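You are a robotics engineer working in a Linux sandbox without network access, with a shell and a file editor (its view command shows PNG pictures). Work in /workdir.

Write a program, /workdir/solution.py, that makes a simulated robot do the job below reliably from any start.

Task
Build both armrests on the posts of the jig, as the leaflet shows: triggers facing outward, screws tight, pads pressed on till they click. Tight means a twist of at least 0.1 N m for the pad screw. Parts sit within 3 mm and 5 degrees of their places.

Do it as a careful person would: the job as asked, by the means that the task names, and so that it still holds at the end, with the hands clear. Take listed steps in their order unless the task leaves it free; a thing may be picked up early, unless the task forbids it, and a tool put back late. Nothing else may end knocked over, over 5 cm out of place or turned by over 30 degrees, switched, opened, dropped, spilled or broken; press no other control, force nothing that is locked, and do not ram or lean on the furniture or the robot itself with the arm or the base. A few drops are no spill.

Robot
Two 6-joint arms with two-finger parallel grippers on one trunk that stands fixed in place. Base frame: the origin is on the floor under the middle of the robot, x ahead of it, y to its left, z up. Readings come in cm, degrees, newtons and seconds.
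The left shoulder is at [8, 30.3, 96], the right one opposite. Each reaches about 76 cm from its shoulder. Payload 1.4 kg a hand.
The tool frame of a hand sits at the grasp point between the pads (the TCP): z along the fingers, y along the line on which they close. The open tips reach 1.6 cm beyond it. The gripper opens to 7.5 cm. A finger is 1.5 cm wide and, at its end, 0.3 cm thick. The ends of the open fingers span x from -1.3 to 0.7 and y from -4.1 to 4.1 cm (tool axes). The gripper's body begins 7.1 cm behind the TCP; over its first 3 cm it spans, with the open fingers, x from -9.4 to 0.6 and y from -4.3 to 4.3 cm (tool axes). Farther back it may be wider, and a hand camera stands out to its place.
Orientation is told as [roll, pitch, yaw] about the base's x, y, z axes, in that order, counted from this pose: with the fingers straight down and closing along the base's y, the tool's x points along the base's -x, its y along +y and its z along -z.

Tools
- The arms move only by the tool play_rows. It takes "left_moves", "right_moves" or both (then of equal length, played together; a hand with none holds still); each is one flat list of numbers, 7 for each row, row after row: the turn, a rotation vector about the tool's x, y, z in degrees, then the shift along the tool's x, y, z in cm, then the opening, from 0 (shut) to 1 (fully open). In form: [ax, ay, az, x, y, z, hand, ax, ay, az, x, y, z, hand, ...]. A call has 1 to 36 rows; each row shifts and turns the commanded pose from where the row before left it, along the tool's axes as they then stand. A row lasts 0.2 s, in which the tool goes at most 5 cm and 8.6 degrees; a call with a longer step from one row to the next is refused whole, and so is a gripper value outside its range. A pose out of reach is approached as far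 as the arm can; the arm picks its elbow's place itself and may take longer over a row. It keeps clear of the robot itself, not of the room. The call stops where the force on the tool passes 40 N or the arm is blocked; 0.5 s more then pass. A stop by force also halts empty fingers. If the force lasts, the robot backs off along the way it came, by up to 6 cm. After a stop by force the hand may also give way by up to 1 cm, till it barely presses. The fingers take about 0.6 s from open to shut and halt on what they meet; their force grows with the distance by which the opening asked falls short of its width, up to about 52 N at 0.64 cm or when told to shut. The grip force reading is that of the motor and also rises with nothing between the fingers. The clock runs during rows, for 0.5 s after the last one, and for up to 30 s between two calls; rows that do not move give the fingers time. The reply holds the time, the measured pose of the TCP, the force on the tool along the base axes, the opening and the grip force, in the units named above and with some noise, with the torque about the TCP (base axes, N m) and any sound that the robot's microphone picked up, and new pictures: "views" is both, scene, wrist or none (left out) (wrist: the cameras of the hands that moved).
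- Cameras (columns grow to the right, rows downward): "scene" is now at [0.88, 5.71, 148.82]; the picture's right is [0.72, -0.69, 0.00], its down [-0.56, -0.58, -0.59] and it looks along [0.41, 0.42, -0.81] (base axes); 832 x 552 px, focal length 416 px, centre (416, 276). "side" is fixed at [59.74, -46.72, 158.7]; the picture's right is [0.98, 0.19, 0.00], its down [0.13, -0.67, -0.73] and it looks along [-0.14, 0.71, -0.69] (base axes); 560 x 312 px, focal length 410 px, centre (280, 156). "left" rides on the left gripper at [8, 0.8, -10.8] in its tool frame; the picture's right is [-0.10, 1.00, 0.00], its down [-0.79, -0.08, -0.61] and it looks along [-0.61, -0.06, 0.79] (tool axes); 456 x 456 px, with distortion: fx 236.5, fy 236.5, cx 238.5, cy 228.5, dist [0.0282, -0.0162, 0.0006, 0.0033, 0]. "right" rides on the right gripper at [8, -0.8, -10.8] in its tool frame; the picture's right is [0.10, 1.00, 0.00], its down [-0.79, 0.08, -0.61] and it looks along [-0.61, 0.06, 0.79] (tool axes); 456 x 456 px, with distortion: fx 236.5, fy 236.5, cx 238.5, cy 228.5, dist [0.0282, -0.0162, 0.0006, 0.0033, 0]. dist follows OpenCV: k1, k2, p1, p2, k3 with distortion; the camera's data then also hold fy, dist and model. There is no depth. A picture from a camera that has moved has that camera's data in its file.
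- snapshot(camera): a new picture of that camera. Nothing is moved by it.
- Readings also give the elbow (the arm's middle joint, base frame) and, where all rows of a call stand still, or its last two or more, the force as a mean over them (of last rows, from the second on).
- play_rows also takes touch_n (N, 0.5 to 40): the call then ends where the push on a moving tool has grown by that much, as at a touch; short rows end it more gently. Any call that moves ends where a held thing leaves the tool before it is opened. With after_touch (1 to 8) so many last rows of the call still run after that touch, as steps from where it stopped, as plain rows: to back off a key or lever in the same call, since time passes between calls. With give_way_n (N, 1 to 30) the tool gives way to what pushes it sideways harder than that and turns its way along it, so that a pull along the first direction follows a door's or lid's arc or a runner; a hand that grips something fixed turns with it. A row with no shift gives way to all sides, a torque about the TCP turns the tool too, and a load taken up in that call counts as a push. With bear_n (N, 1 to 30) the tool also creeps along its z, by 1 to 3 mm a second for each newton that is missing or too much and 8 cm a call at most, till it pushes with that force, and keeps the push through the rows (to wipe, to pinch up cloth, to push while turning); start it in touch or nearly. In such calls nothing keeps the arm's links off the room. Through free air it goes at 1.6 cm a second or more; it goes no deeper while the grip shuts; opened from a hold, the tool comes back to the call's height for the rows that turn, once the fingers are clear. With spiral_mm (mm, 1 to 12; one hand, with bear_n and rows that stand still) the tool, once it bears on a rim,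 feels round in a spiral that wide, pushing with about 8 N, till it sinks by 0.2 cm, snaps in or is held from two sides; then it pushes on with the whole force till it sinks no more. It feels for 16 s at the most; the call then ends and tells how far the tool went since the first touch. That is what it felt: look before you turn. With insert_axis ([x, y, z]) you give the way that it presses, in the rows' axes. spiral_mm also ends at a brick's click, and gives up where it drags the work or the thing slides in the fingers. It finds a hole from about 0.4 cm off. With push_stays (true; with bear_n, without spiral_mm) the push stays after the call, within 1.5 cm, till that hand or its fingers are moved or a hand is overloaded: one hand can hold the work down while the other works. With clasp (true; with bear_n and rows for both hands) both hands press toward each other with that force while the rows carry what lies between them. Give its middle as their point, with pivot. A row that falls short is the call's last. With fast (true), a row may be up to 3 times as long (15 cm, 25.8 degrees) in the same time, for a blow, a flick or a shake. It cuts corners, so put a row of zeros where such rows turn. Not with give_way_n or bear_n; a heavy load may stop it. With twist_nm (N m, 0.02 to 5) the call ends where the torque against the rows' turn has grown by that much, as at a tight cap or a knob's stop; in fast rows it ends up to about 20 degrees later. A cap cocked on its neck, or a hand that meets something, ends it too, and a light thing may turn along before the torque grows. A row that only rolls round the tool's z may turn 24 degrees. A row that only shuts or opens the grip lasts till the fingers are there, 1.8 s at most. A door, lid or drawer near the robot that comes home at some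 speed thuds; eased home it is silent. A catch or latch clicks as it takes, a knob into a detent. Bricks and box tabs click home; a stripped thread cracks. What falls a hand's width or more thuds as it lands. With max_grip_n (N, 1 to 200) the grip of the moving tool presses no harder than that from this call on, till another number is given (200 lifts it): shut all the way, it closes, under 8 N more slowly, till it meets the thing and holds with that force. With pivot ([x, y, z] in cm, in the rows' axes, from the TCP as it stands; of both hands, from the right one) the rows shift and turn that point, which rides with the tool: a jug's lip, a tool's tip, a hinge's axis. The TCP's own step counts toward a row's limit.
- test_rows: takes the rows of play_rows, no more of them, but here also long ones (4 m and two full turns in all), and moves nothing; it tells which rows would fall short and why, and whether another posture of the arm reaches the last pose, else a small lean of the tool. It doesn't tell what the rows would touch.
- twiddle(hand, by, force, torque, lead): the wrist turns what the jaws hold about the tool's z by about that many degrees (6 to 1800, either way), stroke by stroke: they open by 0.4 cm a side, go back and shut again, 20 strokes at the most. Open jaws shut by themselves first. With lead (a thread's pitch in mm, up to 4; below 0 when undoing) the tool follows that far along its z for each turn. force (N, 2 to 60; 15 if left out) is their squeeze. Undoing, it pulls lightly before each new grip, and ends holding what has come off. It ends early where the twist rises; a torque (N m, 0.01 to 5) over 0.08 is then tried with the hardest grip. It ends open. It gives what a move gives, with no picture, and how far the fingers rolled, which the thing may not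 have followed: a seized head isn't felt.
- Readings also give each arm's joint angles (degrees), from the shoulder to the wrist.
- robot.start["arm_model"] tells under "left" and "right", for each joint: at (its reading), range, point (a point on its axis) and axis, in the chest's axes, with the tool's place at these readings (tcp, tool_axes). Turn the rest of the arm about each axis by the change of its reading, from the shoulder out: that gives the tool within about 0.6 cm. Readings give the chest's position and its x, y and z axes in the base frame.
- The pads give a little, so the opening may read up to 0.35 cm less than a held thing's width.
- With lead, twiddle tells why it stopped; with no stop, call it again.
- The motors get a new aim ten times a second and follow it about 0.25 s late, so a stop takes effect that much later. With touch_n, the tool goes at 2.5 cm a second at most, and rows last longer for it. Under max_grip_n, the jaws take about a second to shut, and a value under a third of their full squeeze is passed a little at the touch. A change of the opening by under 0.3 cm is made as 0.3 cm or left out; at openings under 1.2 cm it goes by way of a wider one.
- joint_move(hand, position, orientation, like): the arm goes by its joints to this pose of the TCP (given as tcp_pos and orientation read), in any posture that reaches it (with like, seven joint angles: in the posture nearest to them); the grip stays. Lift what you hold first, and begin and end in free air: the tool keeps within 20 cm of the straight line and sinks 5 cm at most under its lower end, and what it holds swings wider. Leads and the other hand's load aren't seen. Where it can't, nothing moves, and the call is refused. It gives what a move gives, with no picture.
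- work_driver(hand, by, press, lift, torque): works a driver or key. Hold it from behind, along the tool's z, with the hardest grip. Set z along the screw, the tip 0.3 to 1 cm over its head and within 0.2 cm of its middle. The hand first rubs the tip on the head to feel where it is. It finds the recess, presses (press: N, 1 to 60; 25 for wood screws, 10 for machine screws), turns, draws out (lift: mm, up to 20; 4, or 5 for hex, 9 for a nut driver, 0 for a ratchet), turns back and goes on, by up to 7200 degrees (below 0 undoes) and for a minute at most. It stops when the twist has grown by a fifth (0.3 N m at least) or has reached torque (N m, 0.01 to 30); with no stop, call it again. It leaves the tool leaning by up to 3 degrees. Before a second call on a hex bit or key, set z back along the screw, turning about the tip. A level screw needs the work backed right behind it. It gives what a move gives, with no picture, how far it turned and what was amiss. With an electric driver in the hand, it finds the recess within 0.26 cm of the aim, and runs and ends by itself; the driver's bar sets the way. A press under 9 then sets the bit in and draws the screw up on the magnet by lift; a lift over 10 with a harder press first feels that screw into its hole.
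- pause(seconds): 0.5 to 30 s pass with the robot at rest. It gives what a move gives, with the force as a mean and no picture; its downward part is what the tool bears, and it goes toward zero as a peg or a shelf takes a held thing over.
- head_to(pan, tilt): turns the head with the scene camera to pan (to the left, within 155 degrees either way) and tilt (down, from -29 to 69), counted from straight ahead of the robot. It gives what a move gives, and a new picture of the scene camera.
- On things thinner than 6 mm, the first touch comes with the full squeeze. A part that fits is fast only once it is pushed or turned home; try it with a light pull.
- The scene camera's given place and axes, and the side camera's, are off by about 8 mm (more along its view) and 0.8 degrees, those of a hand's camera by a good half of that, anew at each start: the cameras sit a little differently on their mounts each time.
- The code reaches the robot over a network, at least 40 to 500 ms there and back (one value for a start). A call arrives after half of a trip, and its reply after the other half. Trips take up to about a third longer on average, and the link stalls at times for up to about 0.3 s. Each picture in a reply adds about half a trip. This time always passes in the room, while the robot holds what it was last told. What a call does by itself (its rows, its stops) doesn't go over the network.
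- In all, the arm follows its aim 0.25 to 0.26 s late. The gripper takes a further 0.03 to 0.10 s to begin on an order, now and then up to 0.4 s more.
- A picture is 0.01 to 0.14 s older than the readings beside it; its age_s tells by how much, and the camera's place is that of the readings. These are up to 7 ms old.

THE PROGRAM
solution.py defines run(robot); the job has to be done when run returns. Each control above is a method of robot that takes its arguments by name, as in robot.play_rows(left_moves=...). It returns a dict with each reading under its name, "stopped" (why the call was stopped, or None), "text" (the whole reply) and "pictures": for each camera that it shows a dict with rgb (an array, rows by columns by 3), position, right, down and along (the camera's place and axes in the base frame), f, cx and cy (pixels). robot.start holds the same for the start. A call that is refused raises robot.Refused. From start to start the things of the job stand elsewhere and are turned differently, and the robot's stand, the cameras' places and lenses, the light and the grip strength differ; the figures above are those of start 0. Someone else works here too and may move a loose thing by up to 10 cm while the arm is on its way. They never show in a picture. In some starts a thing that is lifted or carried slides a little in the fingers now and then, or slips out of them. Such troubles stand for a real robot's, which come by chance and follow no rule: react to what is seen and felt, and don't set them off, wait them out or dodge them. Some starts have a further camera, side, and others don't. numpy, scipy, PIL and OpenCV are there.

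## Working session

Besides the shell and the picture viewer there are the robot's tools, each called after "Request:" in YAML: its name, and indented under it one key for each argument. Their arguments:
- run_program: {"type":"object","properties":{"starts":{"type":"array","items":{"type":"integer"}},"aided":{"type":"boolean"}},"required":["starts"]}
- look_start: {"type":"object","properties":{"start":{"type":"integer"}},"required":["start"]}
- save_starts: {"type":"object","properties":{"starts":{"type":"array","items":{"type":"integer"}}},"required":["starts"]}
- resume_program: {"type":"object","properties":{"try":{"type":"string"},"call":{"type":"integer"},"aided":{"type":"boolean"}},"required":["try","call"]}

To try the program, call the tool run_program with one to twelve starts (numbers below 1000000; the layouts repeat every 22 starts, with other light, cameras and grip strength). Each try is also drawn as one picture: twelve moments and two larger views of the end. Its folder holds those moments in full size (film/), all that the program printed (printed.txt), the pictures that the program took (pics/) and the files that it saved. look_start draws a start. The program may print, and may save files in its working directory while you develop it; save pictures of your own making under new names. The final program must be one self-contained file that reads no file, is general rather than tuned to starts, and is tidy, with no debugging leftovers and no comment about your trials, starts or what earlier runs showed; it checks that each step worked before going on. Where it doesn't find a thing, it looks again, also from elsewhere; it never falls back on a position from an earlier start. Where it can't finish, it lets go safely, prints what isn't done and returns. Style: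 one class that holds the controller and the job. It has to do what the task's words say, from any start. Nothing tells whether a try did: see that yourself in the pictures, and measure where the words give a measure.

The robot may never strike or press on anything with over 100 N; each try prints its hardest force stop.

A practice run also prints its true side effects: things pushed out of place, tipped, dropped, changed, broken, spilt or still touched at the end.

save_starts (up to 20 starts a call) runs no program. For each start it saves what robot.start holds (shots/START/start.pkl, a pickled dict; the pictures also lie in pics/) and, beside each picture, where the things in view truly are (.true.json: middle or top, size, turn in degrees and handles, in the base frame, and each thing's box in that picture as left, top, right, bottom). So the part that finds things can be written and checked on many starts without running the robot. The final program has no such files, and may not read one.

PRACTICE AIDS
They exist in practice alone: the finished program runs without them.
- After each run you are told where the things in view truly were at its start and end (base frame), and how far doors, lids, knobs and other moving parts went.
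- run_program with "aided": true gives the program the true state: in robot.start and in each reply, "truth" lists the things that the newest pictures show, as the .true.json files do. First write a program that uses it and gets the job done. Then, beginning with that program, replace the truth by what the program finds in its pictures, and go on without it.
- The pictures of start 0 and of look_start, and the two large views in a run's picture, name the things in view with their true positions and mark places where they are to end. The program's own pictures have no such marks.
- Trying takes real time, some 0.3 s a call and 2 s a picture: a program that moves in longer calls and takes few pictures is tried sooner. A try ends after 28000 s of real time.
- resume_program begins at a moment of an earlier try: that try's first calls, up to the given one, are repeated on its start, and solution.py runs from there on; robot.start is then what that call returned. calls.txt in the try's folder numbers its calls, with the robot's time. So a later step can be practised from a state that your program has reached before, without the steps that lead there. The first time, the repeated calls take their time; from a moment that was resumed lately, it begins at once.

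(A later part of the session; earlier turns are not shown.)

```bash
cd /workdir && sed -n 245,292p src/f_job.py; cat src/g_main.py
```

```text
        spots = apply(inv(seat.host.pose) @ seat.post.parts['plate'].pose, PARTS['plate'].marks)
        return min(spots[:, :2] - seat.offset[:2, 3], key=norm)

    def enter(self, arm, seat, release=None):
        """Feel the held part into the mouth of its seat, and on to the height at which it is to be let go, if one is given."""
        part, screw = seat.part, arm.held.kind == 'screw'
        self.approach(arm, seat)
        for aside in self.feel_about(arm, seat):
            # As the wrist yields, a screw's tip skids the way that the fingers point.
            aim = aside + 0.6 * self.upper_hole(seat) - 0.11 * (inv(seat.host.pose) @ self.tool(arm))[:2, 2] if screw else aside
            self.hover(arm, seat, part.mouth, aim, 0.7 + part.entry - part.mouth, 0.12 + part.entry - part.mouth)
            height = self.miss(arm, seat)[2]
            self.probe(arm, self.tip(arm), height - part.mouth + 0.33, height - part.entry - 0.1)
            self.note('probed', self.miss(arm, seat), np.array(aim, float))
            if self.sink(arm, seat, release):
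                return
            for radius in part.rubs:
                self.measure(arm)
                centre = aside + self.upper_hole(seat) if screw and self.miss(arm, seat)[2] > part.entry - 0.12 else aside
                before = self.miss(arm, seat)
                self.scrub(arm, self.tip(arm), apply(self.over(arm, seat, 0, centre), self.tip(arm)), radius)
                self.note('rubbed', before, np.array(centre, float), self.miss(arm, seat))
                if self.sink(arm, seat, release):
                    return
            self.hoist(arm, self.tip(arm), part.entry + 0.45 - self.miss(arm, seat)[2])
        raise Trouble('the %s does not go in' % arm.held.kind)

    def sink(self, arm, seat, release):
        """Whether the held part is in the mouth of its seat and goes on to the height of its release."""
        height = self.miss(arm, seat)[2]
        if height > seat.part.mouth - 0.16:
            return False
        if release and height > release + 0.1:
            self.probe(arm, self.tip(arm), height - release, 0)
        return not release or self.miss(arm, seat)[2] < min(release + 0.25, seat.part.mouth - 0.22)

    def seat_pad(self, arm, seat):
        """Hook the pad's pocket over one corner of the plate, draw it against the plate's end and side, and level it."""
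        def askew(side, end, roll, pitch, across, along, height=0):
            return (seat.host.pose @ seat.offset @ shift(-1.9 * side, 7 * end, 1.1 + height) @ rot(Y, side * roll) @ rot(X, -end * pitch)
                    @ shift(side * (1.9 + across), end * (along - 7)) @ inv(arm.grip))

        self.approach(arm, seat)
        corners = sorted(itertools.product((1, -1), repeat=2), key=lambda signs: -joint_room(inverse(arm, askew(*signs, 6, 2.5, 0, 0, 0.9))))
        for side, end in corners:
            point, axes = self.tip(arm), (seat.host.pose @ seat.offset)[:3, :3] * [side, end, 1]
            self.line(arm, askew(side, end, 6, 2.5, 0.3, 0.3, 0.9))
            self.settle(arm, askew(side, end, 6, 2.5, 0.3, 0.3), point, 0.6, 1.1, 0.08, 4, 0.6)

    # ------------------------------------------------------------ the job

    def lacking(self, kind):
        """How many parts of a kind are still to be mounted."""
        return PARTS[kind].count - sum(part.kind == kind for post in self.posts for part in post.parts.values())

    def take_inventory(self):
        """Find all loose parts; a screw may also lie in a plate."""
        self.survey()
        for kind in ('column', 'pad', 'plate', 'trigger', 'spring'):
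            self.locate(kind, self.lacking(kind))
        if not self.locate('screw', self.lacking('screw'), sweep=False):
            riders = 0
            for plate in self.loose('plate'):
                view, plate = self.look_at(plate)
                riders += bool(plate and self.rider(view, plate))
            if not self.locate('screw', self.lacking('screw') - riders):
                self.survey()
                if not self.locate('screw', self.lacking('screw') - riders, sweep=False):
                    self.doubtful = self.loose('plate')
        self.things = [thing for thing in self.things if thing.sure or not thing.loose]
        self.counted = True

    def rider(self, view, plate):
        """The end of a plate near which a screw lies in it, or 0."""
        short = sum(thing.sure for thing in self.loose('screw')) < self.lacking('screw')
        strength, place = clutter(view, plate, [thing for thing in self.things if thing is not plate])
        self.note('clutter', strength, place, short, pictures=[(view, [plate])])
        likely = strength > 0.14 or plate in self.doubtful if short else strength > 0.22 and plate.tries < 3
        return np.copysign(1, place) if likely and plate.tries < 5 else 0

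    def gather(self, step):
        """Bring one of those parts of later steps into the open that the growing armrests would put out of reach; returns whether there was one."""
        for thing in [thing for thing in self.things if thing.loose and thing.sure and thing.tries < 5]:
            before = STEPS[:STEPS.index(thing.kind)]
            if step in before and norm(thing.pose[:2, 3] - self.jig.pose[:2, 3]) < 28:
                present = self.things
                self.things = [other for other in present if not (other.loose and other.kind in before)] + [
                    part for post in self.posts for kind, part in post.plan.items() if kind in before]
                later = self.ease_of_pick(thing)
                self.things = present
                if later > 1.3 and later >= self.ease_of_pick(thing) + 0.3:
                    self.note('GATHER', thing.kind, thing.pose[:2, 3], later)
                    self.carry(*self.look_at(thing), False)
                    return True
        return False

    def carry(self, view, thing, direct=True):
        """Take a part that a view has just shown one move nearer to its seat."""
        if thing is None:
            raise Trouble('a part is no longer where it was')
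        thing.tries += 1
        end = self.rider(view, thing) if thing.kind == 'plate' and direct else 0
        move = self.choose_move(thing, self.open_seats(thing.kind), direct and not end)
        if move is None:
            self.rake(thing)
            return
        self.note('MOVE', thing.kind, thing.pose[:2, 3], move.arm.name, move.cost, move.seat and (move.seat.post.side, move.seat.name), bool(move.grasp.twists), inverse(move.arm, thing.pose @ move.grasp.approach), inverse(move.arm, move.target @ move.grasp.pose))
        self.pick(move.arm, thing, move.grasp)
        if move.seat:
            self.insert(move.arm, move.seat, move.grasp)
            return
        if end:
            self.doubtful = [plate for plate in self.doubtful if plate is not thing]
            self.tip_out(move.arm, end, move.target[:3, 3])
        self.put_down(move.arm, move.target)
        if end:
            self.survey()
            self.locate('screw', self.lacking('screw'), sweep=False)

    def free_hands(self):
        """Draw the hands back from whatever they are near, and put away what they hold."""
        for arm in self.arms.values():
            for _ in range(5):
                if self.clearance(arm, self.joints(arm), partner=False) < 1:
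                    higher = inverse(arm, shift(z=2) @ self.tool(arm))
                    self.drive(arm, [higher if joint_room(higher) > 0 else self.joints(arm) - [0, 2, 0, 0, 0, 0]], learn=0)
        for arm in self.arms.values():
            if arm.held and arm.width < 0.25:
                self.lose(arm)
            elif arm.held is self.driver is not None:
                self.stow_driver(arm)
            elif arm.held:
                self.park(self.other(arm))
                self.set_aside(arm)

    def mount(self, kind):
        for post in self.posts:
            for part in post.parts.values():
                part.pose = part.usual
        if not self.gather(kind):
            self.carry(*self.find(kind))

    def press_pad(self, post):
        self.press_home(post.parts['pad'])
        post.tight.add('pad')

    def tighten(self):
        """Drive home all screws that are not yet tight."""
        screws = [(post, hole) for post in self.posts for hole in holes(post) if hole not in post.tight]
        arm = self.draw_driver([self.seats('bit', *screw) for screw in screws])
        for post, hole in screws:
            for _ in range(3):
                seats = self.seats('bit', post, hole)
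                seat = seats[self.best_pose(arm, [seat.host.pose @ seat.offset for seat in seats], seats[0].part.entry + 1.5)]
                self.set_bit(arm, seat)
                if self.run_screw(arm, seat):
                    post.tight.add(hole)
                    self.note('TIGHT', post.side, hole)
                    break
            else:
                raise Trouble('a screw does not come tight')
        self.stow_driver(arm)

    def to_do(self):
        """What is left of the job, in the leaflet's order: for each step its name and the action that takes it further."""
        if not self.posts:
            return [('find the jig and build the armrests', self.set_up)]
        steps = [('see where a part has fallen', self.check_fall)] * bool(self.fallen)
        steps += [('find the parts', self.take_inventory)] * (not self.counted)
        for kind in STEPS:
            if kind == 'pad':
                steps += [('tighten the screws', self.tighten)] * any(set(holes(post)) - post.tight for post in self.posts)
                steps += [('press a pad home', partial(self.press_pad, post)) for post in self.posts if 'pad' in set(post.parts) - post.tight]
            if self.open_seats(kind):
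                steps.append(('mount a %s' % kind, partial(self.mount, kind)))
        return steps + [('take the hands clear', partial(self.park, *self.arms.values()))] * any(map(self.astir, self.arms.values()))

    def progress(self):
        return sum(len(post.parts) + len(post.tight) for post in self.posts)

    def build(self):
        """Work through the steps; after a setback, tidy up, look at the bench anew and go on."""
        best, idle, upset = 0, 0, False
        while self.to_do() and idle < 24 and self.setbacks < 9:
            name, action = self.to_do()[0]
            try:
                if upset and self.posts:
                    self.free_hands()
                upset = False
                action()
            except (Trouble, self.robot.Refused) as trouble:
                print('Setback while trying to %s: %s' % (name, trouble))
                self.note('TROUBLE', trouble)
                self.setbacks, self.counted, upset = self.setbacks + 1, False, True
            self.checkpoint('%04d' % self.n)
            idle += 1
            if self.progress() > best:
                best, idle, self.setbacks = self.progress(), 0, 0

    def run(self):
        try:
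            self.build()
        finally:
            left = [name for name, _ in self.to_do()]
            if left:
                self.let_go()
            print('Not done: %s.' % '; '.join(left) if left else 'Both armrests are built.')

    def let_go(self):
        """Put away what the hands hold and take them clear; failing that, open them where they are."""
        for _ in range(2):
            try:
                self.free_hands()
                self.park(*self.arms.values())
                return
            except (Trouble, self.robot.Refused) as trouble:
                print('Setback while letting go: %s' % trouble)
```

```bash
cd /workdir && cat src/c_motion.py
```

```text
class ArmrestBuilder:
    def __init__(self, robot):
        self.robot = robot
        self.random = np.random.default_rng(0)
        self.reply = robot.start
        self.things, self.sounds, self.posts, self.doubtful, self.vain_looks = [], [], [], [], []
        self.driver, self.fallen, self.counted, self.setbacks = None, None, False, 0
        self.last_seen, self.mislaid = np.zeros(3), set()
        self.arms = {name: Record(name=name, side=side, nominal=Record(side=side, base=shift(6, 30 * side, 96)),
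                                  base=shift(6, 30 * side, 96), offset=np.zeros(6), backlash=BACKLASH,
                                  slack=np.zeros(6), load=np.zeros(6), friction=np.ones(6), read=None, held=None, grip=None,
                                  opening=min(robot.start[name + '_opening'], FULL_OPENING))
                     for name, side in SIDES.items()}
        self.take_readings(robot.start)
        for arm in self.arms.values():
            arm.aim, arm.usual_base = arm.read.copy(), arm.base
            arm.lens = make_view(robot.start['pictures'][arm.name], None, [])
            arm.mount = arm.given_mount = inv(arm.read_pose) @ picture_pose(robot.start['pictures'][arm.name])

    # ------------------------------------------------------------ readings

    def call(self, control, **arguments):
        reply = getattr(self.robot, control)(**arguments)
        if 'left_tcp_pos' in reply:
            self.take_readings(reply)
        self.sounds += [line for line in reply['text'].split('\n') if line.startswith('heard')]
        return reply

    def take_readings(self, reply):
        self.reply = reply
        for arm in self.arms.values():
            roll, pitch, yaw = reply[arm.name + '_orientation']
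            arm.read_pose = shift(*reply[arm.name + '_tcp_pos']) @ rot(Z, yaw) @ rot(Y, pitch) @ rot(X, roll) @ FINGERS_DOWN
            coarse = np.delete(reply[arm.name + '_joint angles'], 2)
            weights = np.array([6, 6, 6, 1, 1, 1])
            misses = to_step(inv(forward(arm.nominal, coarse + NUDGES)) @ arm.read_pose) * weights
            slope = (misses[0] - misses[1:]).T / NUDGES.max()
            read = coarse + np.linalg.solve(slope.T @ slope + np.eye(6), slope.T @ misses[0])
            if arm.read is not None:
                arm.slack = np.clip(arm.slack - (read - arm.read), -arm.backlash, arm.backlash)
            arm.read = read
            arm.width = reply[arm.name + '_opening']
            if arm.held:
                arm.held.pose = self.tool(arm) @ arm.grip

    def joints(self, arm):
        return arm.read + arm.offset + arm.slack

    def tool(self, arm):
        return forward(arm, self.joints(arm))

    def other(self, arm):
        return self.arms['right' if arm.name == 'left' else 'left']

    # ------------------------------------------------------------ collisions

    def obstacles(self, ignore=(), sweep=0):
        """The boxes round all things. Drawn out downward by sweep, they also bar a way from so far above."""
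        frames, halves = [], []
        for thing in self.things:
            if not any(thing is t for t in ignore):
                for box in np.reshape(getattr(thing, 'boxes', None) or BOXES[thing.kind], (-1, 3, 2)):
                    frames.append(inv(shift(z=-sweep / 2) @ thing.pose @ shift(*box.mean(1))))
                    halves.append((box[:, 1] - box[:, 0] + sweep * abs(thing.pose[2, :3])) / 2)
        return frames, halves

    def body(self, arm, q, opening):
        """Spheres on the hand, and spheres on the links of the arm."""
        poses = link_poses(arm, q)
        links = np.concatenate([place_beads(pose, spheres) for pose, spheres in zip(poses, ARM)], -2)
        return place_beads(poses[3], hand_beads(opening)), links

    def clearance(self, arm, q, opening=None, ignore=(), table=True, load=True, partner=True, spare=0, sweep=0):
        """Gap between the arm at joint angles q (..., 6) and everything else; spare is given up of the allowance round its bulky parts."""
        opening = arm.width if opening is None else opening
        hand, links = self.body(arm, q, opening)
        if arm.held and load:
            hand = np.concatenate([hand, place_beads(forward(arm, q) @ arm.grip, box_beads(BOXES[arm.held.kind]))], -2)
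        spheres = np.concatenate([hand, links], -2)
        spheres[..., 3] = np.maximum(spheres[..., 3] - spare, 0)
        gap = box_gap(spheres, *self.obstacles([arm.held, *ignore], sweep))
        bulky = spheres if table else spheres[..., 2 * len(FINGER):2 * len(FINGER) + len(PALM), :]
        gap = np.minimum(gap, (bulky[..., 2] - bulky[..., 3]).min(-1) - TABLE)
        commanded = place_beads(forward(arm.nominal, q - arm.offset), bulk(opening))
        gap = np.minimum(gap, box_gap(commanded, *TRUNK))
        if partner:
            gap = np.minimum(gap, self.apart(arm, q, self.joints(self.other(arm))))
        return gap

    def apart(self, arm, q, other_q):
        """Gap between the arm at joint angles q (..., 6) and the other arm at other_q."""
        ours, theirs = self.outline(arm, q)[..., None, :], self.outline(self.other(arm), other_q)
        return (norm(ours[..., :3] - theirs[:, :3]) - ours[..., 3] - theirs[:, 3]).min((-1, -2))

    def outline(self, arm, q):
        """A few large spheres round a whole arm, to keep the two arms apart."""
        poses = link_poses(arm, q)
        hand = np.array([[0, 0, 0, 3], [-1.5, 0, -3.5, 4.5], [-2, 0, -7, 6], [-7, 0, -7, 6], [-4.4, 0, -13, 4.5],
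                         [3, 0, -12, 2.5], [8.7, 0, -12, 3]])
        return np.concatenate([place_beads(pose, spheres) for pose, spheres in zip(poses, ARM + [hand])], -2)

    def headroom(self):
        """How high over the table the hands travel: above any loose part, wherever it may have been put."""
        return 4.0 if self.posts and not self.open_seats('column') else 9.7

    # ------------------------------------------------------------ moving

    def play(self, arm, aims, hold=0, **options):
        """Send commanded joint angles to the arm as rows; returns the last reply."""
        rows, last = [], arm.aim
        for aim in np.clip(aims, *(LIMITS + [-2.6, 2.6]).T):
            for count in itertools.count(1):
                poses = forward(arm.nominal, np.linspace(last, aim, count + 1))
                steps = to_step(inv(poses[:-1]) @ poses[1:])
                if norm(steps[:, :3]).max() < 4.8 and norm(steps[:, 3:]).max() < 8.4:
                    break
            rows += [[*step[3:], *step[:3]] for step in steps]
            last = aim
        rows += [[0] * 6] * hold
        for first in range(0, len(rows), 36):
            moves = [float(v) for row in rows[first:first + 36] for v in (*row, arm.opening / FULL_OPENING)]
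            extra = {k: v for k, v in options.items() if k != 'views' or first + 36 >= len(rows)}
            reply = self.call('play_rows', **{arm.name + '_moves': moves}, **extra)
            if reply['stopped'] or 'out of reach' in reply['text']:
                arm.aim, arm.load = arm.read.copy(), np.zeros(6)
                reply['stopped'] = reply['stopped'] or 'out of reach'
                if 'left the tool' in reply['stopped'] and arm.held:
                    self.lose(arm)
                return reply
        arm.aim = np.array(last)
        return reply

    def lose(self, arm):
        thing, arm.held = arm.held, None
        if thing is self.driver:
            thing.pose = self.holder.pose @ DRIVER_STOWED
        elif thing.seat:
            thing.pose, self.fallen = thing.seat.host.pose @ thing.seat.offset, (arm, thing)
        else:
            self.forget(thing)
        raise Trouble('the %s is not in the fingers' % thing.kind)

    def lead(self, arm, q, push=None):
        """How far the command has to lie beyond the joints to bear what is held, and for a push: a point of the tool and its force."""
        torques = joint_torques(arm, q, *push) if push else np.zeros(6)
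        if arm.held:
            part = PARTS[arm.held.kind]
            torques += joint_torques(arm, q, apply(arm.grip, part.middle), [0, 0, part.weight])
        return torques / STIFFNESS

    def bear(self, arm, q, point, force):
        """With the joints at q, push down at a point of the tool. The push lasts till the next move."""
        arm.load = self.lead(arm, q, (point, [0, 0, -force]))
        return self.play(arm, [q - arm.offset + arm.load])

    def lean(self, arm, goal, point, force, rows=5, stay=5):
        """Ease toward a tool pose against whatever is touched, with a force at a point of the tool and a slight tremor."""
        q = inverse(arm, goal)
        if joint_room(q) < -3:
            raise Trouble('a pose is out of reach')
        arm.load = self.lead(arm, q, (point, force))
        aims = np.linspace(arm.aim, q - arm.offset + arm.load, rows + 1)
        aims = [*aims[1:], *[aims[-1]] * stay]
        sizes = ([0.75] * len(aims) + TREMOR)[-len(aims):]
        return self.play(arm, [aim + (-1) ** k * sizes[k] * WRIST for k, aim in enumerate(aims)])

    def drive(self, arm, path, learn=0.8, shake=True, push=None, widen=0.5, **options):
        """Move through true joint angles. The large joints are led by their friction; a slight tremor frees the wrist of its own."""
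        aims, last, way, shaken = [], self.joints(arm), np.zeros(6), WRIST & shake
        rest = arm.read + np.clip(arm.aim - arm.load - arm.read, -0.5, 0.5)
        for q in path:
            moving = (abs(q - last) > 0.03) | shaken
            way, last = np.where(moving, np.copysign(1, q - last), way), np.where(moving, q, last)
            arm.load = self.lead(arm, last, push)
            friction = arm.friction * (FRICTION_PLAY + FRICTION_BY_REACH * norm((forward(arm, last) - arm.base)[:2, 3]))
            slack_aim = np.where(way == 0, rest, last - arm.offset + way * arm.backlash) + arm.load
            aims.append(slack_aim + way * friction * ~shaken)
        aims += [aims[-1]] * 2 + [slack_aim] * (len(TREMOR) - 3 if shake else 1)
        sizes = [0.75] * (len(aims) - len(TREMOR)) + TREMOR
        reply = self.play(arm, [aim + (-1) ** k * sizes[k] * shaken for k, aim in enumerate(aims)], **options)
        if reply['stopped']:
            # The sag under the driver's weight can pass for a blocked arm.
            if not (arm.held is self.driver is not None and 'blocked;' in reply['stopped'] and abs(last - self.joints(arm)).max() < 8):
                raise Trouble('the %s arm was stopped: %s' % (arm.name, reply['stopped']))
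            if self.play(arm, [slack_aim])['stopped']:
                learn = 0
        arm.last_move = Record(way=way, goal=last, friction=friction)
        self.learn(arm, learn, widen)

    def learn(self, arm, share=0.8, widen=0.5):
        """Make up for a share of the last move's miss from now on; widen is the part of it that is put down to friction."""
        move = arm.last_move
        short = share * move.way * (move.goal - self.joints(arm))
        wider = np.clip(arm.friction * (1 + widen * ~WRIST * short / move.friction), 0.7, 1.4) / arm.friction
        arm.friction = arm.friction * wider
        arm.aim = arm.aim - move.way * (short - (wider - 1) * move.friction)

    def line_joints(self, arm, goal, start=None, step=1.0):
        start = self.tool(arm) if start is None else start
        turn = to_step(inv(start) @ goal)
        count = int(1 + max(norm(turn[:3]) / step, norm(turn[3:]) / (3 * step)))
        return inverse(arm, np.array([start @ from_step(turn * k / count) for k in range(1, count + 1)]))

    def line(self, arm, goal, step=1.0, **options):
        path = self.line_joints(arm, goal, step=step)
        if joint_room(path).min() < -3:
            raise Trouble('a straight move is out of reach')
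        self.drive(arm, path, **options)

    def passage(self, arm, goal, margin):
        """A test of whether a straight move of the joints is free on a way to goal; near the way's ends it asks for less room."""
        start, opening, headroom = self.joints(arm), max(arm.opening, arm.width), self.headroom()
        ends = self.clearance(arm, np.array([start, goal]), opening)

        def free(a, b):
            q = np.linspace(a, b, int(2 + abs(b - a) @ SWEEP / 1.5))
            tools = forward(arm, np.vstack([q, start, goal]))
            heights, ways = altitude(tools), tools[:-2, None, :3, 3] - tools[-2:, :3, 3]
            floor = (heights[-2:] - 2.5 / margin + 0.3 * margin * norm(ways[..., :2])).min(1)
            need = (ends - 0.25 / margin + 0.1 * margin * norm(ways)).min(1)
            return (heights[:-2] >= np.minimum(floor, headroom)).all() and (self.clearance(arm, q, opening) >= np.minimum(need, margin)).all()

        return free

    def route(self, arm, goal, attempts=150, margin=2.5):
        """Joint angles of a free way to goal, if need be from two trees that grow toward each other; None if none is found."""
        start, headroom, free = self.joints(arm), self.headroom(), self.passage(arm, goal, margin)

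        def ladder(q):
            ways, tool = [[q]], forward(arm, q)
            rungs = [inverse(arm, shift(z=headroom + 1 - altitude(tool)) @ tool)] * int(altitude(tool) < headroom)
            for shoulder, elbow in ((q[1] - 6, q[2] - 2), (q[1] - 12, q[2] + 2), (q[1] - 22, q[2] + 10), PARKED[1:3]):
                rungs.append(np.clip([q[0], shoulder, elbow, q[1:4].sum() - shoulder - elbow - 3, *q[4:]], *LIMITS.T))
            for rung in rungs:
                if joint_room(rung) >= 0 and free(ways[-1][-1], rung):
                    ways.append(ways[-1] + [rung])
            return ways

        def shortened(way):
            k = 0
            while k < len(way) - 2:
                if free(way[k], way[k + 2]):
                    del way[k + 1]
                else:
                    k += 1
            return way[1:]

        if free(start, goal):
            return [goal]
        trees = [ladder(start), ladder(goal)]
        for k in range(max(map(len, trees))):
            near, far = (tree[min(k, len(tree) - 1)] for tree in trees)
            if k and free(near[-1], far[-1]):
                return shortened(near + far[::-1])
        for attempt in range(attempts):
            near, far = trees[attempt % 2], trees[1 - attempt % 2]
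            wish = start + (goal - start) * self.random.random() + self.random.normal([0, -10, 0, 0, 0, 0], [15, 20, 20, 25, 20, 30])
            branch = min(near, key=lambda way: norm(way[-1] - wish))
            node = branch[-1] + (wish - branch[-1]) * min(1, self.random.uniform(8, 45) / norm(wish - branch[-1]))
            if joint_room(node) > 0 and free(branch[-1], node):
                near.append(branch + [node])
                facing = min(far, key=lambda way: norm(way[-1] - node))
                if free(node, facing[-1]):
                    return shortened((near[-1] + facing[::-1])[::-1 if attempt % 2 else 1])
        return None

    def lowered(self, arm, way):
        """Bend a way so that it keeps the held part low over the middle of the table, where a slip does little harm."""
        def hazard(*corners):
            q = np.concatenate([np.linspace(a, b, 8) for a, b in zip(corners, corners[1:])])
            x, _, z = np.moveaxis(apply(inv(self.jig.pose) @ forward(arm, q), FINGERTIPS), -1, 0)
            return ((z + 3 * np.maximum(abs(x + 12) - 18, 0))[1:] * (abs(np.diff(q, axis=0)) @ SWEEP)).sum(0)

        free, way = self.passage(arm, way[-1], 2.5), [self.joints(arm)] + way
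        for _ in range(40):
            k = self.random.integers(len(way) - 1)
            part = way[k:k + self.random.integers(2, 4)]
            tools = forward(arm, part[0] + (part[-1] - part[0]) * self.random.uniform(0.1, 1, (60, 1)))
            moves = self.random.normal([0, 0, -2], [6, 6, 4], (60, 3))
            moves[:, 2] = np.maximum(moves[:, 2], self.headroom() + 0.7 - altitude(tools))
            corners = inverse(arm, shift(*moves.T) @ tools)
            corners = corners[joint_room(corners) > 2]
            gains = hazard(*part) - hazard(*np.broadcast_arrays(part[0], corners, part[-1])) - 10 * (4 - len(part))
            if (gains > 0).any():
                corner = corners[np.argmax(gains * self.random.random(len(gains)))]
                if free(part[0], corner) and free(corner, part[-1]):
                    way[k + 1:k + len(part) - 1] = [corner]
        return way[1:]

    def travel(self, arm, goal, **options):
        """Go through free air to joint angles or to a tool pose; slowly where the way is narrow or a part is carried."""
        arm.base = arm.usual_base
        goal = inverse(arm, goal) if goal.ndim == 2 else goal
        if joint_room(goal) < -3:
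            raise Trouble('a pose is out of reach')
        if not self.other(arm).held and self.apart(arm, goal, self.joints(self.other(arm))) < 3.5 - 2 * (not arm.held):
            self.park(self.other(arm))
        wide = self.route(arm, goal)
        way = wide or self.route(arm, goal, 150, 1.5) or self.route(arm, goal, 300, 0.6)
        if way is None:
            raise Trouble('no free way for the %s arm' % arm.name)
        if arm.held:
            way = self.lowered(arm, way)
        if arm.held or not wide:
            self.note('SLOW' if wide else 'NARROW', arm.name, *[apply(forward(arm, q), FINGERTIPS) for q in way])
            corners = [self.joints(arm)] + way
            way = [q for a, b in zip(corners, way) for q in np.linspace(a, b, int(2 + norm(b - a) / (5 if wide else 3)))[1:]]
        before = way[-2] if len(way) > 1 else self.joints(arm)
        ease = goal + (before - goal) * min(1, 2 / (norm(before - goal) + 1e-6))
        self.drive(arm, way[:-1] + [ease, goal], learn=1, shake=False, widen=0, **options)

    def shoulder_arc(self, arm, point):
        """The way that a point of the tool goes for each degree of the shoulder joint."""
        spots = apply(forward(arm, self.joints(arm) + NUDGES[[0, 2]]), point)
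        return (spots[1] - spots[0]) / NUDGES.max()

    def settle(self, arm, goal, point, low, high, tolerance=0.05, tries=10, turn=1.2):
        """Hold a point of the tool between two heights over its place at the goal pose, so that the shoulder joint alone lowers it there."""
        arc = self.shoulder_arc(arm, point)
        wanted = apply(goal, point) + (low + high) / 2 * arc / arc[2]
        tolerances = np.array([tolerance, tolerance, (high - low) / 2, 1.2, 1.2, turn])

        def error(q):
            pose = forward(arm, q)
            miss = wanted - apply(pose, point)
            lean = Rotation.from_matrix(goal[:3, :3] @ pose[:3, :3].T).as_rotvec(degrees=True)
            return np.r_[miss[:2] - miss[2] * arc[:2] / arc[2], miss[2], lean] / tolerances

        distances = [np.inf, np.inf]
        for _ in range(tries):
            q = self.joints(arm)
            miss = error(q)
            self.note('  settle', miss * tolerances, q)
            if abs(miss).max() < 1:
                return True
            distances.append(norm((miss * tolerances)[:3]))
            if min(distances[-3:]) > 1.1 and distances[-1] > 0.75 * distances[-3]:
                raise Trouble('the %s hand is held up' % arm.name)
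            slope = np.array([miss - error(q + nudge) for nudge in NUDGES[1:]]).T / NUDGES.max()
            for large in ([], [0], [2], [0, 2], [1], [0, 1], [1, 2], [0, 1, 2]):
                used, change = large + [3, 4, 5], np.zeros(6)
                change[used] = np.linalg.solve(slope[:, used].T @ slope[:, used] + 0.05 * np.eye(len(used)), slope[:, used].T @ miss)
                if abs(miss - slope @ change).max() < (0.5 if large else 0.9):
                    break
            self.drive(arm, [q + change])
        return abs(error(self.joints(arm))).max() < 1

    def dip(self, arm, point, depth):
        """Lower a point of the tool with the shoulder joint alone; returns how far it went."""
        before, turn = apply(self.tool(arm), point)[2], -depth / self.shoulder_arc(arm, point)[2]
        self.drive(arm, self.joints(arm) + np.outer([0.33, 0.67, 1], [0, turn, 0, 0, 0, 0]), learn=0, shake=False)
        return before - apply(self.tool(arm), point)[2]

    def probe(self, arm, point, depth, clear):
        """Lower a point of the tool by depth, or till it rests on something and the wrist yields. The first part of the way is clear."""
        sunk, extra, wrist = 0, 0, arm.read[3:5]
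        for _ in range(7):
            sunk += self.dip(arm, point, depth - sunk + extra)
            yielded = abs(arm.read[3:5] - wrist).max()
            self.note('  probe', depth, sunk, extra, arm.read[3:5] - wrist, arm.friction[1])
            if yielded > (0.22 if sunk > clear else 0.5):
                return
            if extra == 0 and not clear < sunk < depth:
                self.learn(arm)
            else:
                extra += 0.2
            if sunk > depth - 0.1 or extra > 0.9:
                return

    def scrub(self, arm, point, centre, radius):
        """Rub a point of the tool lightly round a place, with the shoulder and the wrist alone, so that it drops into any hole there."""
        q, used, count = self.joints(arm), [1, 3, 4], np.arange(25)
        places = apply(forward(arm, q + NUDGES), point)
        spiral = radius * np.minimum(count / 16, 6 - count / 4) * np.exp(0.25j * np.pi * count)
        spots = np.c_[centre[0] + spiral.real, centre[1] + spiral.imag, np.full(len(count), places[0, 2] - 0.1)]
        path = np.tile(q, (len(count), 1))
        path[:, used] += np.linalg.solve((places[1:] - places[0])[used].T / NUDGES.max(), (spots - places[0]).T).T
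        self.drive(arm, path, learn=0, shake=False, push=(point, [0, 0, -1.2]))

    def hoist(self, arm, point, height):
        for _ in range(5):
            if height > 0.12:
                height += self.dip(arm, point, -height)
                self.learn(arm)

    def jaws(self, arm, opening, force=200, **options):
        """Open or shut the fingers with the joints at rest."""
        arm.opening = float(np.clip(opening, 0, FULL_OPENING))
        return self.play(arm, [arm.aim], hold=2, max_grip_n=force, **options)
```

```bash
cd /workdir && cat src/b1_shapes.py
```

```text
# ---------------------------------------------------------------- what the arms must keep clear of

# Boxes (x0, x1, y0, y1, z0, z1) in the frame of each kind of thing.
BOXES = {
    'jig': [(-6, 6, -12.5, 12.5, 0, 1.5), (-4, 4, -1.2, 1.2, 0, 2.7), (-2.2, 2.2, -7.9, 7.9, 0, 2),
            (-1.8, 1.8, 6.1, 7.9, 0, 9.5), (-1.8, 1.8, -7.9, -6.1, 0, 9.5), (-14, -11, -8, 8, 0, 1.55)],
    'column': [(-1.6, 1.6, -2.5, 2.5, 0, 6), (-1.9, 1.9, -4.8, 4.8, 6, 8.4)],
    'trigger': [(-2.45, 2.45, -1.2, 1.2, 0, 1.55)],
    'spring': [(-0.55, 0.55, -0.55, 0.55, 0, 1.9)],
    'plate': [(-2, 2, -7, 7, 0, 0.2), (-2, -1.75, -7, 7, 0, 1.1), (1.75, 2, -7, 7, 0, 1.1)],
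    'screw': [(-0.5, 0.5, -0.5, 0.5, 0, 0.4), (-0.27, 0.27, -0.27, 0.27, -1.4, 0)],
    'pad': [(-2.8, 2.8, -10, 10, 0, 2.8)],
    'driver': [(-2.1, 2.1, -2.1, 2.1, 11.4, 22), (-3, 1.4, -1.4, 1.4, 8.6, 11.4), (-0.3, 0.3, -0.3, 0.3, 0, 8.6)],
    'holder': [(-3.3, 3.7, -13.7, 5.2, 0, 7.1), (-1.7, 1.7, -10.2, -6.8, 7.1, 19.8)],
    'block': [(-1, 1, -1, 1, -1, 1)],
}


# In the frame of the jig: where parts may lie; the wall, the next bench, and the strip and the slats of the next job.
WORKING_AREA = np.array([[-48, -50], [22, 56]])
SURROUNDINGS = [(27, 40, -100, 100, 0, 60), (-60, 40, 58, 100, 0, 24), (-14, 11, -47.4, -44.6, 0, 0.9), (-14.5, 14.5, -100, -49, 0, 2.9)]
STEPS = ['column', 'trigger', 'spring', 'plate', 'screw', 'pad']
FINGERTIPS, FINGER_ENDS = [0.1, 0, 1.1], [0.1, 0, 1.5]
PAD_HEIGHT, LEAFLET_WIDTH = 2.72, 42
SEARCH = [(0, 0)] * 4 + [(r * np.cos(a), r * np.sin(a)) for r, a in zip(0.04 * np.sqrt(np.arange(3, 13)), 2.4 * np.arange(10))]
# How far a part may have swung (degrees) and slid down (cm) in the fingers, the likeliest first.
SLIPS = sorted(itertools.product(range(-36, 37, 12), (0, 0.7, 1.4, 2.1)), key=lambda slip: abs(slip[0]) + 8 * slip[1])[:22]
# Long parts turn when they are pushed: half their width and length, the radius of their corners, and heights at which to push.
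FOOTPRINTS = {'pad': (2.8, 10, 2.2, (1.0, 2.0)), 'plate': (2, 7, 0.3, (0.4,))}
STROKE_LENGTHS = (4, 7, 10, 13)
DRIVER_STOWED = shift(z=0.6)


def box_beads(boxes, spacing=1.2):
    points = []
    for box in np.reshape(boxes, (-1, 3, 2)):
        axes = [np.linspace(a, b, int(2 + (b - a) / spacing)) for a, b in box]
        grid = np.array(list(itertools.product(*axes)))
        points.append(grid[((grid == box[:, 0]) | (grid == box[:, 1])).sum(1) >= 2])
    points = np.vstack(points)
    return np.c_[points, np.zeros(len(points))]


def top_of(thing):
    """A point just over the middle of a part."""
    return np.r_[apply(thing.pose, PARTS[thing.kind].middle)[:2], place_beads(thing.pose, box_beads(BOXES[thing.kind]))[:, 2].max() + 0.1]


class Trouble(Exception):
    """A step did not work."""


SCREW_LYING = shift(z=0.48) @ rot(Y, 78)

# The ways in which a part can lie on the table, the usual one first, and the turn after which it looks the same.
RESTS = {
    'column': [(np.eye(4), 180)],
    'trigger': [(np.eye(4), 180)],
    'spring': [(np.eye(4), 1)],
    'plate': [(np.eye(4), 180)],
    'screw': [(shift(x=0.4) @ SCREW_LYING, 360), (shift(z=0.44) @ rot(Y, 180), 1)],
    'pad': [(np.eye(4), 180)],
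}

# The ways in which a part can lie once it has fallen over.
FALLEN = {
    'column': [(shift(-4.5, 0, 1.5) @ rot(Y, 86.3), 360), (shift(0, 4.6, 2.22) @ rot(X, 68.2), 360), (shift(z=8.4) @ rot(Y, 180), 180)],
    'spring': [(shift(-0.9, 0, 0.59) @ rot(Y, 90), 180)],
}


def has_fallen(thing):
    return thing.kind in FALLEN and thing.pose[2, 2] < 0.7


def righted(thing):
    """The poses over a spot in which to let go of a fallen part, so that it is a step nearer to standing."""
    if thing.kind == 'spring':
        return [shift(z=0.15) @ rot(Y, lean) for lean in (-14, 14)]
    return [FALLEN['column'][0][0] if thing.pose[2, 2] < -0.5 else np.eye(4)]


def facts(count, middle, marks, entry, mouth=None, stand=0, aim=0.05, turn=1.2, rubs=(), play=0.3,
          weight=0, squeeze=30, distance=19, steep=0.3):
    """What is known of a kind of part.

    marks: the points that must come to their places, the leading one first
    entry, mouth, stand: heights over its seat at which it can first touch, meets its hole, and comes to rest
    aim, turn: how truly it has to be held there (cm, degrees)
    rubs: the radii within which it is rubbed about if it misses its hole
    play: how far beside its place it may be seen once it is let go
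    weight, squeeze: in newtons
    distance: from how far a hand's camera sees it best
    steep: the sine of the angle from above at which its seat should be watched"""
    mouth = mouth or entry
    return Record(**locals())


PARTS = {
    'column': facts(2, [0, 0, 5], [[0, 0, 0], [0, 0, 3]], 6.0, aim=0.07, weight=0.8, squeeze=200, distance=25),
    'trigger': facts(2, [0, 0, 0.7], [[-1.35, 0, 0], [-2.4, 0, 0], [0.5, 0, 0]], 1.62, aim=0.045, turn=0.8),
    'spring': facts(2, [0, 0, 0.9], [[0, 0, 0], [0, 0, 0.5]], 1.03, turn=5, rubs=(0.25, 0.35), squeeze=20),
    'plate': facts(2, [0, 0, 0.3], [[0, 0, 0.2], [0, 3.6, 0.2], [0, -3.6, 0.2]], 0.77, turn=0.5, weight=0.6, squeeze=40, distance=22),
    'screw': facts(4, [0, 0, -0.4], [[0, 0, -1.4], [0, 0, -0.8]], 1.4, 1.17, 0.68, turn=5, rubs=(0.33, 0.4, 0.5), play=0.5, distance=18, steep=0.65),
    'pad': facts(2, [0, 0, 1.3], [[0, 0, 0], [0, 7, 0], [0, -7, 0]], 1.1, aim=0.04, turn=0.3, play=0.55, weight=1.0, squeeze=40, distance=28),
    'driver': facts(1, [0, 0, 15], [[0, 0, 0], [0, 0, 4]], 6.5, 6.1, aim=0.1, turn=3, weight=4.0, squeeze=200, distance=26),
    'bit': facts(0, [0, 0, 15], [[0, 0, 0], [0, 0, 4]], 0.93, stand=0.62, aim=0.06, turn=5, steep=0.5),
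    'holder': facts(0, [0, 0, 7], [[0, 0, 7]], 0),
}

# Height of each part's seat over the foot of the column (of a column: over the table), and the turns in which it fits there.
SEATS = {'column': (3.5, [0]), 'trigger': (6.85, [0]), 'spring': (7.35, range(0, 360, 30)), 'plate': (8.4, [0, 180]),
         'screw': (8.6, range(0, 360, 10)), 'bit': (8.79, range(0, 360, 10)), 'pad': (0, [0, 180])}


def holes(post):
    """The places of the far and the near screw along the top of a post's column."""
    return -3.6 * post.side, 3.6 * post.side


def grasp(pose, width, cost=0.0, release=0.0, twists=(), approach=None):
    """A tool pose in the frame of a part.

    width: what the fingers meet
    release: how far over its seat they let go of the part
    twists: turns about the upright, in degrees, with which the fingers may also close; the part then turns into line
    approach: the tool's pose at the pick, if the part is to be let go in another"""
    approach, opening, squeeze = pose if approach is None else approach, width + 0.9, None
    return Record(**locals())


def screw_grasp(heading, tilt):
    head = apply(SCREW_LYING, [0, 0, 0.16])[0]
    return inv(SCREW_LYING) @ pinch(head + 0.1 * np.cos(np.radians(heading)) * np.sin(np.radians(tilt)), 0, 0.06, heading, tilt)


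TILTS, STEEP_TILTS, ACROSS, ALL_ROUND = np.arange(-32, 51, 4.0), np.arange(-30, 66, 5.0), (90, -90), range(-180, 180, 15)

# Grasps with which a part can be put into its seat.
GRASPS = {
    'column': [grasp(pinch(0, y, 6.3, h, t), 3.8, 0.2 * (y * h > 0)) for y in (-2, 2) for h in ACROSS for t in TILTS],
    'trigger': [grasp(pinch(0, 0, 0.6, h, t), 4.9, release=1.15) for h in ACROSS for t in TILTS],
    'spring': [grasp(pinch(0, 0, 1.1, h, t), 1.2, release=0.4) for h in ALL_ROUND[::2] for t in TILTS[::2]],
    'plate': [grasp(pinch(0, y, 0.2, h, t), 4.0, 0.3 * abs(y)) for y in (-2, 0, 2) for h in ACROSS for t in TILTS],
    'screw': [grasp(screw_grasp(h, t), 0.95, release=0.78) for h in (0, 180) for t in np.arange(-48, 43, 3.0)],
    'pad': [grasp(pinch(0, y, 0.8, h, t), 5.4, 0.3 * abs(y)) for y in (-3, 0, 3) for h in ACROSS for t in TILTS],
    'driver': [grasp(pinch(0, 0, 11.7, 0, t), 4.2) for t in np.arange(56, 89, 2.0)],
}

# Grasps that only bring a part from an awkward place or pose to a better one on the table.
ROUGH_GRASPS = {
    'column': [grasp(pinch(0, y, 6.3, h, t), 3.8, 0.1 * abs(y), twists=(0, -15, 15, -30, 30, -40, 40))
               for y in (-3.3, -2, 2, 3.3) for h in ACROSS for t in STEEP_TILTS],
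    'trigger': [grasp(pinch(x, 0, 0.3, h, t), width, twists=(0, -15, 15, -30, 30))
                for x, h, width in ((-1.35, 0, 2.4), (-1.35, 180, 2.4), (0, 90, 4.9), (0, -90, 4.9)) for t in STEEP_TILTS],
    'spring': [grasp(pinch(0, 0, 0.7, 0, t), 1.2, twists=ALL_ROUND) for t in STEEP_TILTS],
    'plate': [grasp(pinch(0, y, 0.15, h, t), 4.0, 0.08 * abs(y), twists=(0, -15, 15, -25, 25, -35, 35))
              for y in (-6, -3, 0, 3, 6) for h in ACROSS for t in STEEP_TILTS],
    'screw': [grasp(inv(RESTS['screw'][0][0]) @ pinch(0.25, 0, 0.06, 0, t), 0.95, twists=ALL_ROUND) for t in STEEP_TILTS]
             + [grasp(inv(RESTS['screw'][0][0]) @ pinch(0, 0, 0.6, 0, t - 62), 0.5, twists=ALL_ROUND,
                      approach=inv(RESTS['screw'][1][0]) @ pinch(0, 0, 0.95, 0, t)) for t in (38, 46, 54)],
    'pad': [grasp(pinch(0, y, 0.5, h, t), 5.4, 0.08 * abs(y), twists=(0, -12, 12, -22, 22))
            for y in (-7, -5, -2.5, 0, 2.5, 5, 7) for h in ACROSS for t in STEEP_TILTS],
}


def side_grasps(heights, depth, width, tilts):
    """Grasps that reach so deep beyond a part's upright axis."""
    return [grasp(shift(z=z) @ rot(Z, h) @ rot(Y, -t) @ FINGERS_DOWN @ shift(-0.1, 0, depth - 1.5), width)
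            for z in heights for h in (0, 180) for t in tilts]


# Grasps for turning a fallen part back onto its feet.
TURNING_GRASPS = {
    'column': side_grasps([2], 0.4, 4.78, range(-260, -39, 5)) + side_grasps([3], 0.4, 4.78, range(-56, -43, 3)) + ROUGH_GRASPS['column'],
    'spring': side_grasps([0.9, 1.2], 0.05, 1.2, range(-180, 180, 4)),
}


def twisted_grasps(thing):
    """The rough grasps of a thing as it lies, each with all its twists."""
    for rough in ROUGH_GRASPS[thing.kind]:
        tool = thing.pose @ rough.approach
        tips = apply(tool, FINGERTIPS)
        if abs(tool[2, 1]) < 0.1 and tool[2, 2] < -0.3:
            for twist in rough.twists:
                angle, option = np.radians(abs(twist)), Record(**vars(rough))
                option.approach = inv(thing.pose) @ shift(*tips) @ rot(Z, twist) @ shift(*-tips) @ tool
                if thing.kind in SHINY:
                    span, cost = rough.width + 0.9 * (thing.kind == 'screw') * np.sin(angle), 0.3 * np.sin(angle)
                else:
                    span, cost = min(rough.width / np.cos(angle) + 1.6 * np.tan(angle), FULL_OPENING - 0.9), 1.4 * angle
                if thing.kind == 'screw' and thing.pose[2, 2] > 0 and np.sin(angle) > 0.75:
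                    # Pinched from end to end, a screw would shoot away: the fingers take the rim of its head.
                    option.pose = option.approach = inv(thing.pose) @ shift(z=0.44) @ thing.pose @ option.approach
                    option.squeeze, cost = 10, 0.7
                option.opening, option.cost = round(span + 0.9, 1), rough.cost + cost
                yield option


def shoved(kind, starts, ways):
    """The poses, counted from where it lies, that a long part goes through as a fingertip slides from each start along its way (x + iy)."""
    width, length, radius, _ = FOOTPRINTS[kind]
    spread = (width ** 2 + length ** 2) / 3.8
    place, turn, poses = np.zeros(len(starts), complex), np.zeros(len(starts)), []
    for share in np.linspace(0, 1, 40):
        tip, way = (starts + share * ways - place) * np.exp(-1j * turn), ways * np.exp(-1j * turn)
        inward = tip.real.clip(radius - width, width - radius) + 1j * tip.imag.clip(radius - length, length - radius) - tip
        normal = np.exp(1j * np.angle(inward))
        sticking = way - 1j * tip * (tip.conj() * way).imag / (spread + abs(tip) ** 2)
        force = normal * np.exp(1j * np.angle(sticking / normal).clip(-0.38, 0.38))
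        spin = (tip.conj() * force).imag / spread
        rate = np.maximum(radius + 0.4 - abs(inward), 0) / ((force + 1j * spin * tip) / normal).real
        place, turn = place + rate * force * np.exp(1j * turn), turn + rate * spin
        poses.append(flat(place.real, place.imag, np.degrees(turn), 0))
    return np.swapaxes(poses[::3], 0, 1)


def strokes(thing):
    """Strokes of a fingertip over the table that move a part: for each its first spot, its way, and the poses that the part goes through."""
    if thing.kind in FOOTPRINTS:
        width, length, _, heights = FOOTPRINTS[thing.kind]
        rim = [(side * (width + 1) + 1j * y, -side) for side in (1, -1) for y in np.linspace(1.5 - length, length - 1.5, 7)]
        rim += [(x + 1j * end * (length + 1), -1j * end) for end in (1, -1) for x in (1.2 - width, 0, width - 1.2)]
        starts, ways = np.transpose([(start, inward * np.exp(1j * angle) * span)
                                     for (start, inward), angle, span in itertools.product(rim, np.linspace(-1, 1, 7), STROKE_LENGTHS)])
        for (start, way, poses), height in itertools.product(zip(starts, ways, shoved(thing.kind, starts, ways)), heights):
            yield apply(thing.pose, [start.real, start.imag, height]), thing.pose[:3, :2] @ [way.real, way.imag], thing.pose @ poses
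    else:
        middle, points = top_of(thing), apply(thing.pose, box_beads(BOXES[thing.kind])[:, :3])
        for heading, span in itertools.product(ALL_ROUND, STROKE_LENGTHS):
            along = rot(Z, heading)[:3, 0]
            back = ((middle - points[points[:, 2] < TABLE + 1.5]) @ along).max() + 0.9
            poses = shift(*np.outer(along, np.linspace(0, span, 14))) @ thing.pose
            yield np.r_[(middle - back * along)[:2], TABLE + 0.4], (span + 0.5) * along, poses


def from_shoulder(points):
    """How far points lie from the nearer shoulder, seen from above."""
    return np.hypot(points[..., 0] - 6, abs(points[..., 1]) - 30)
```

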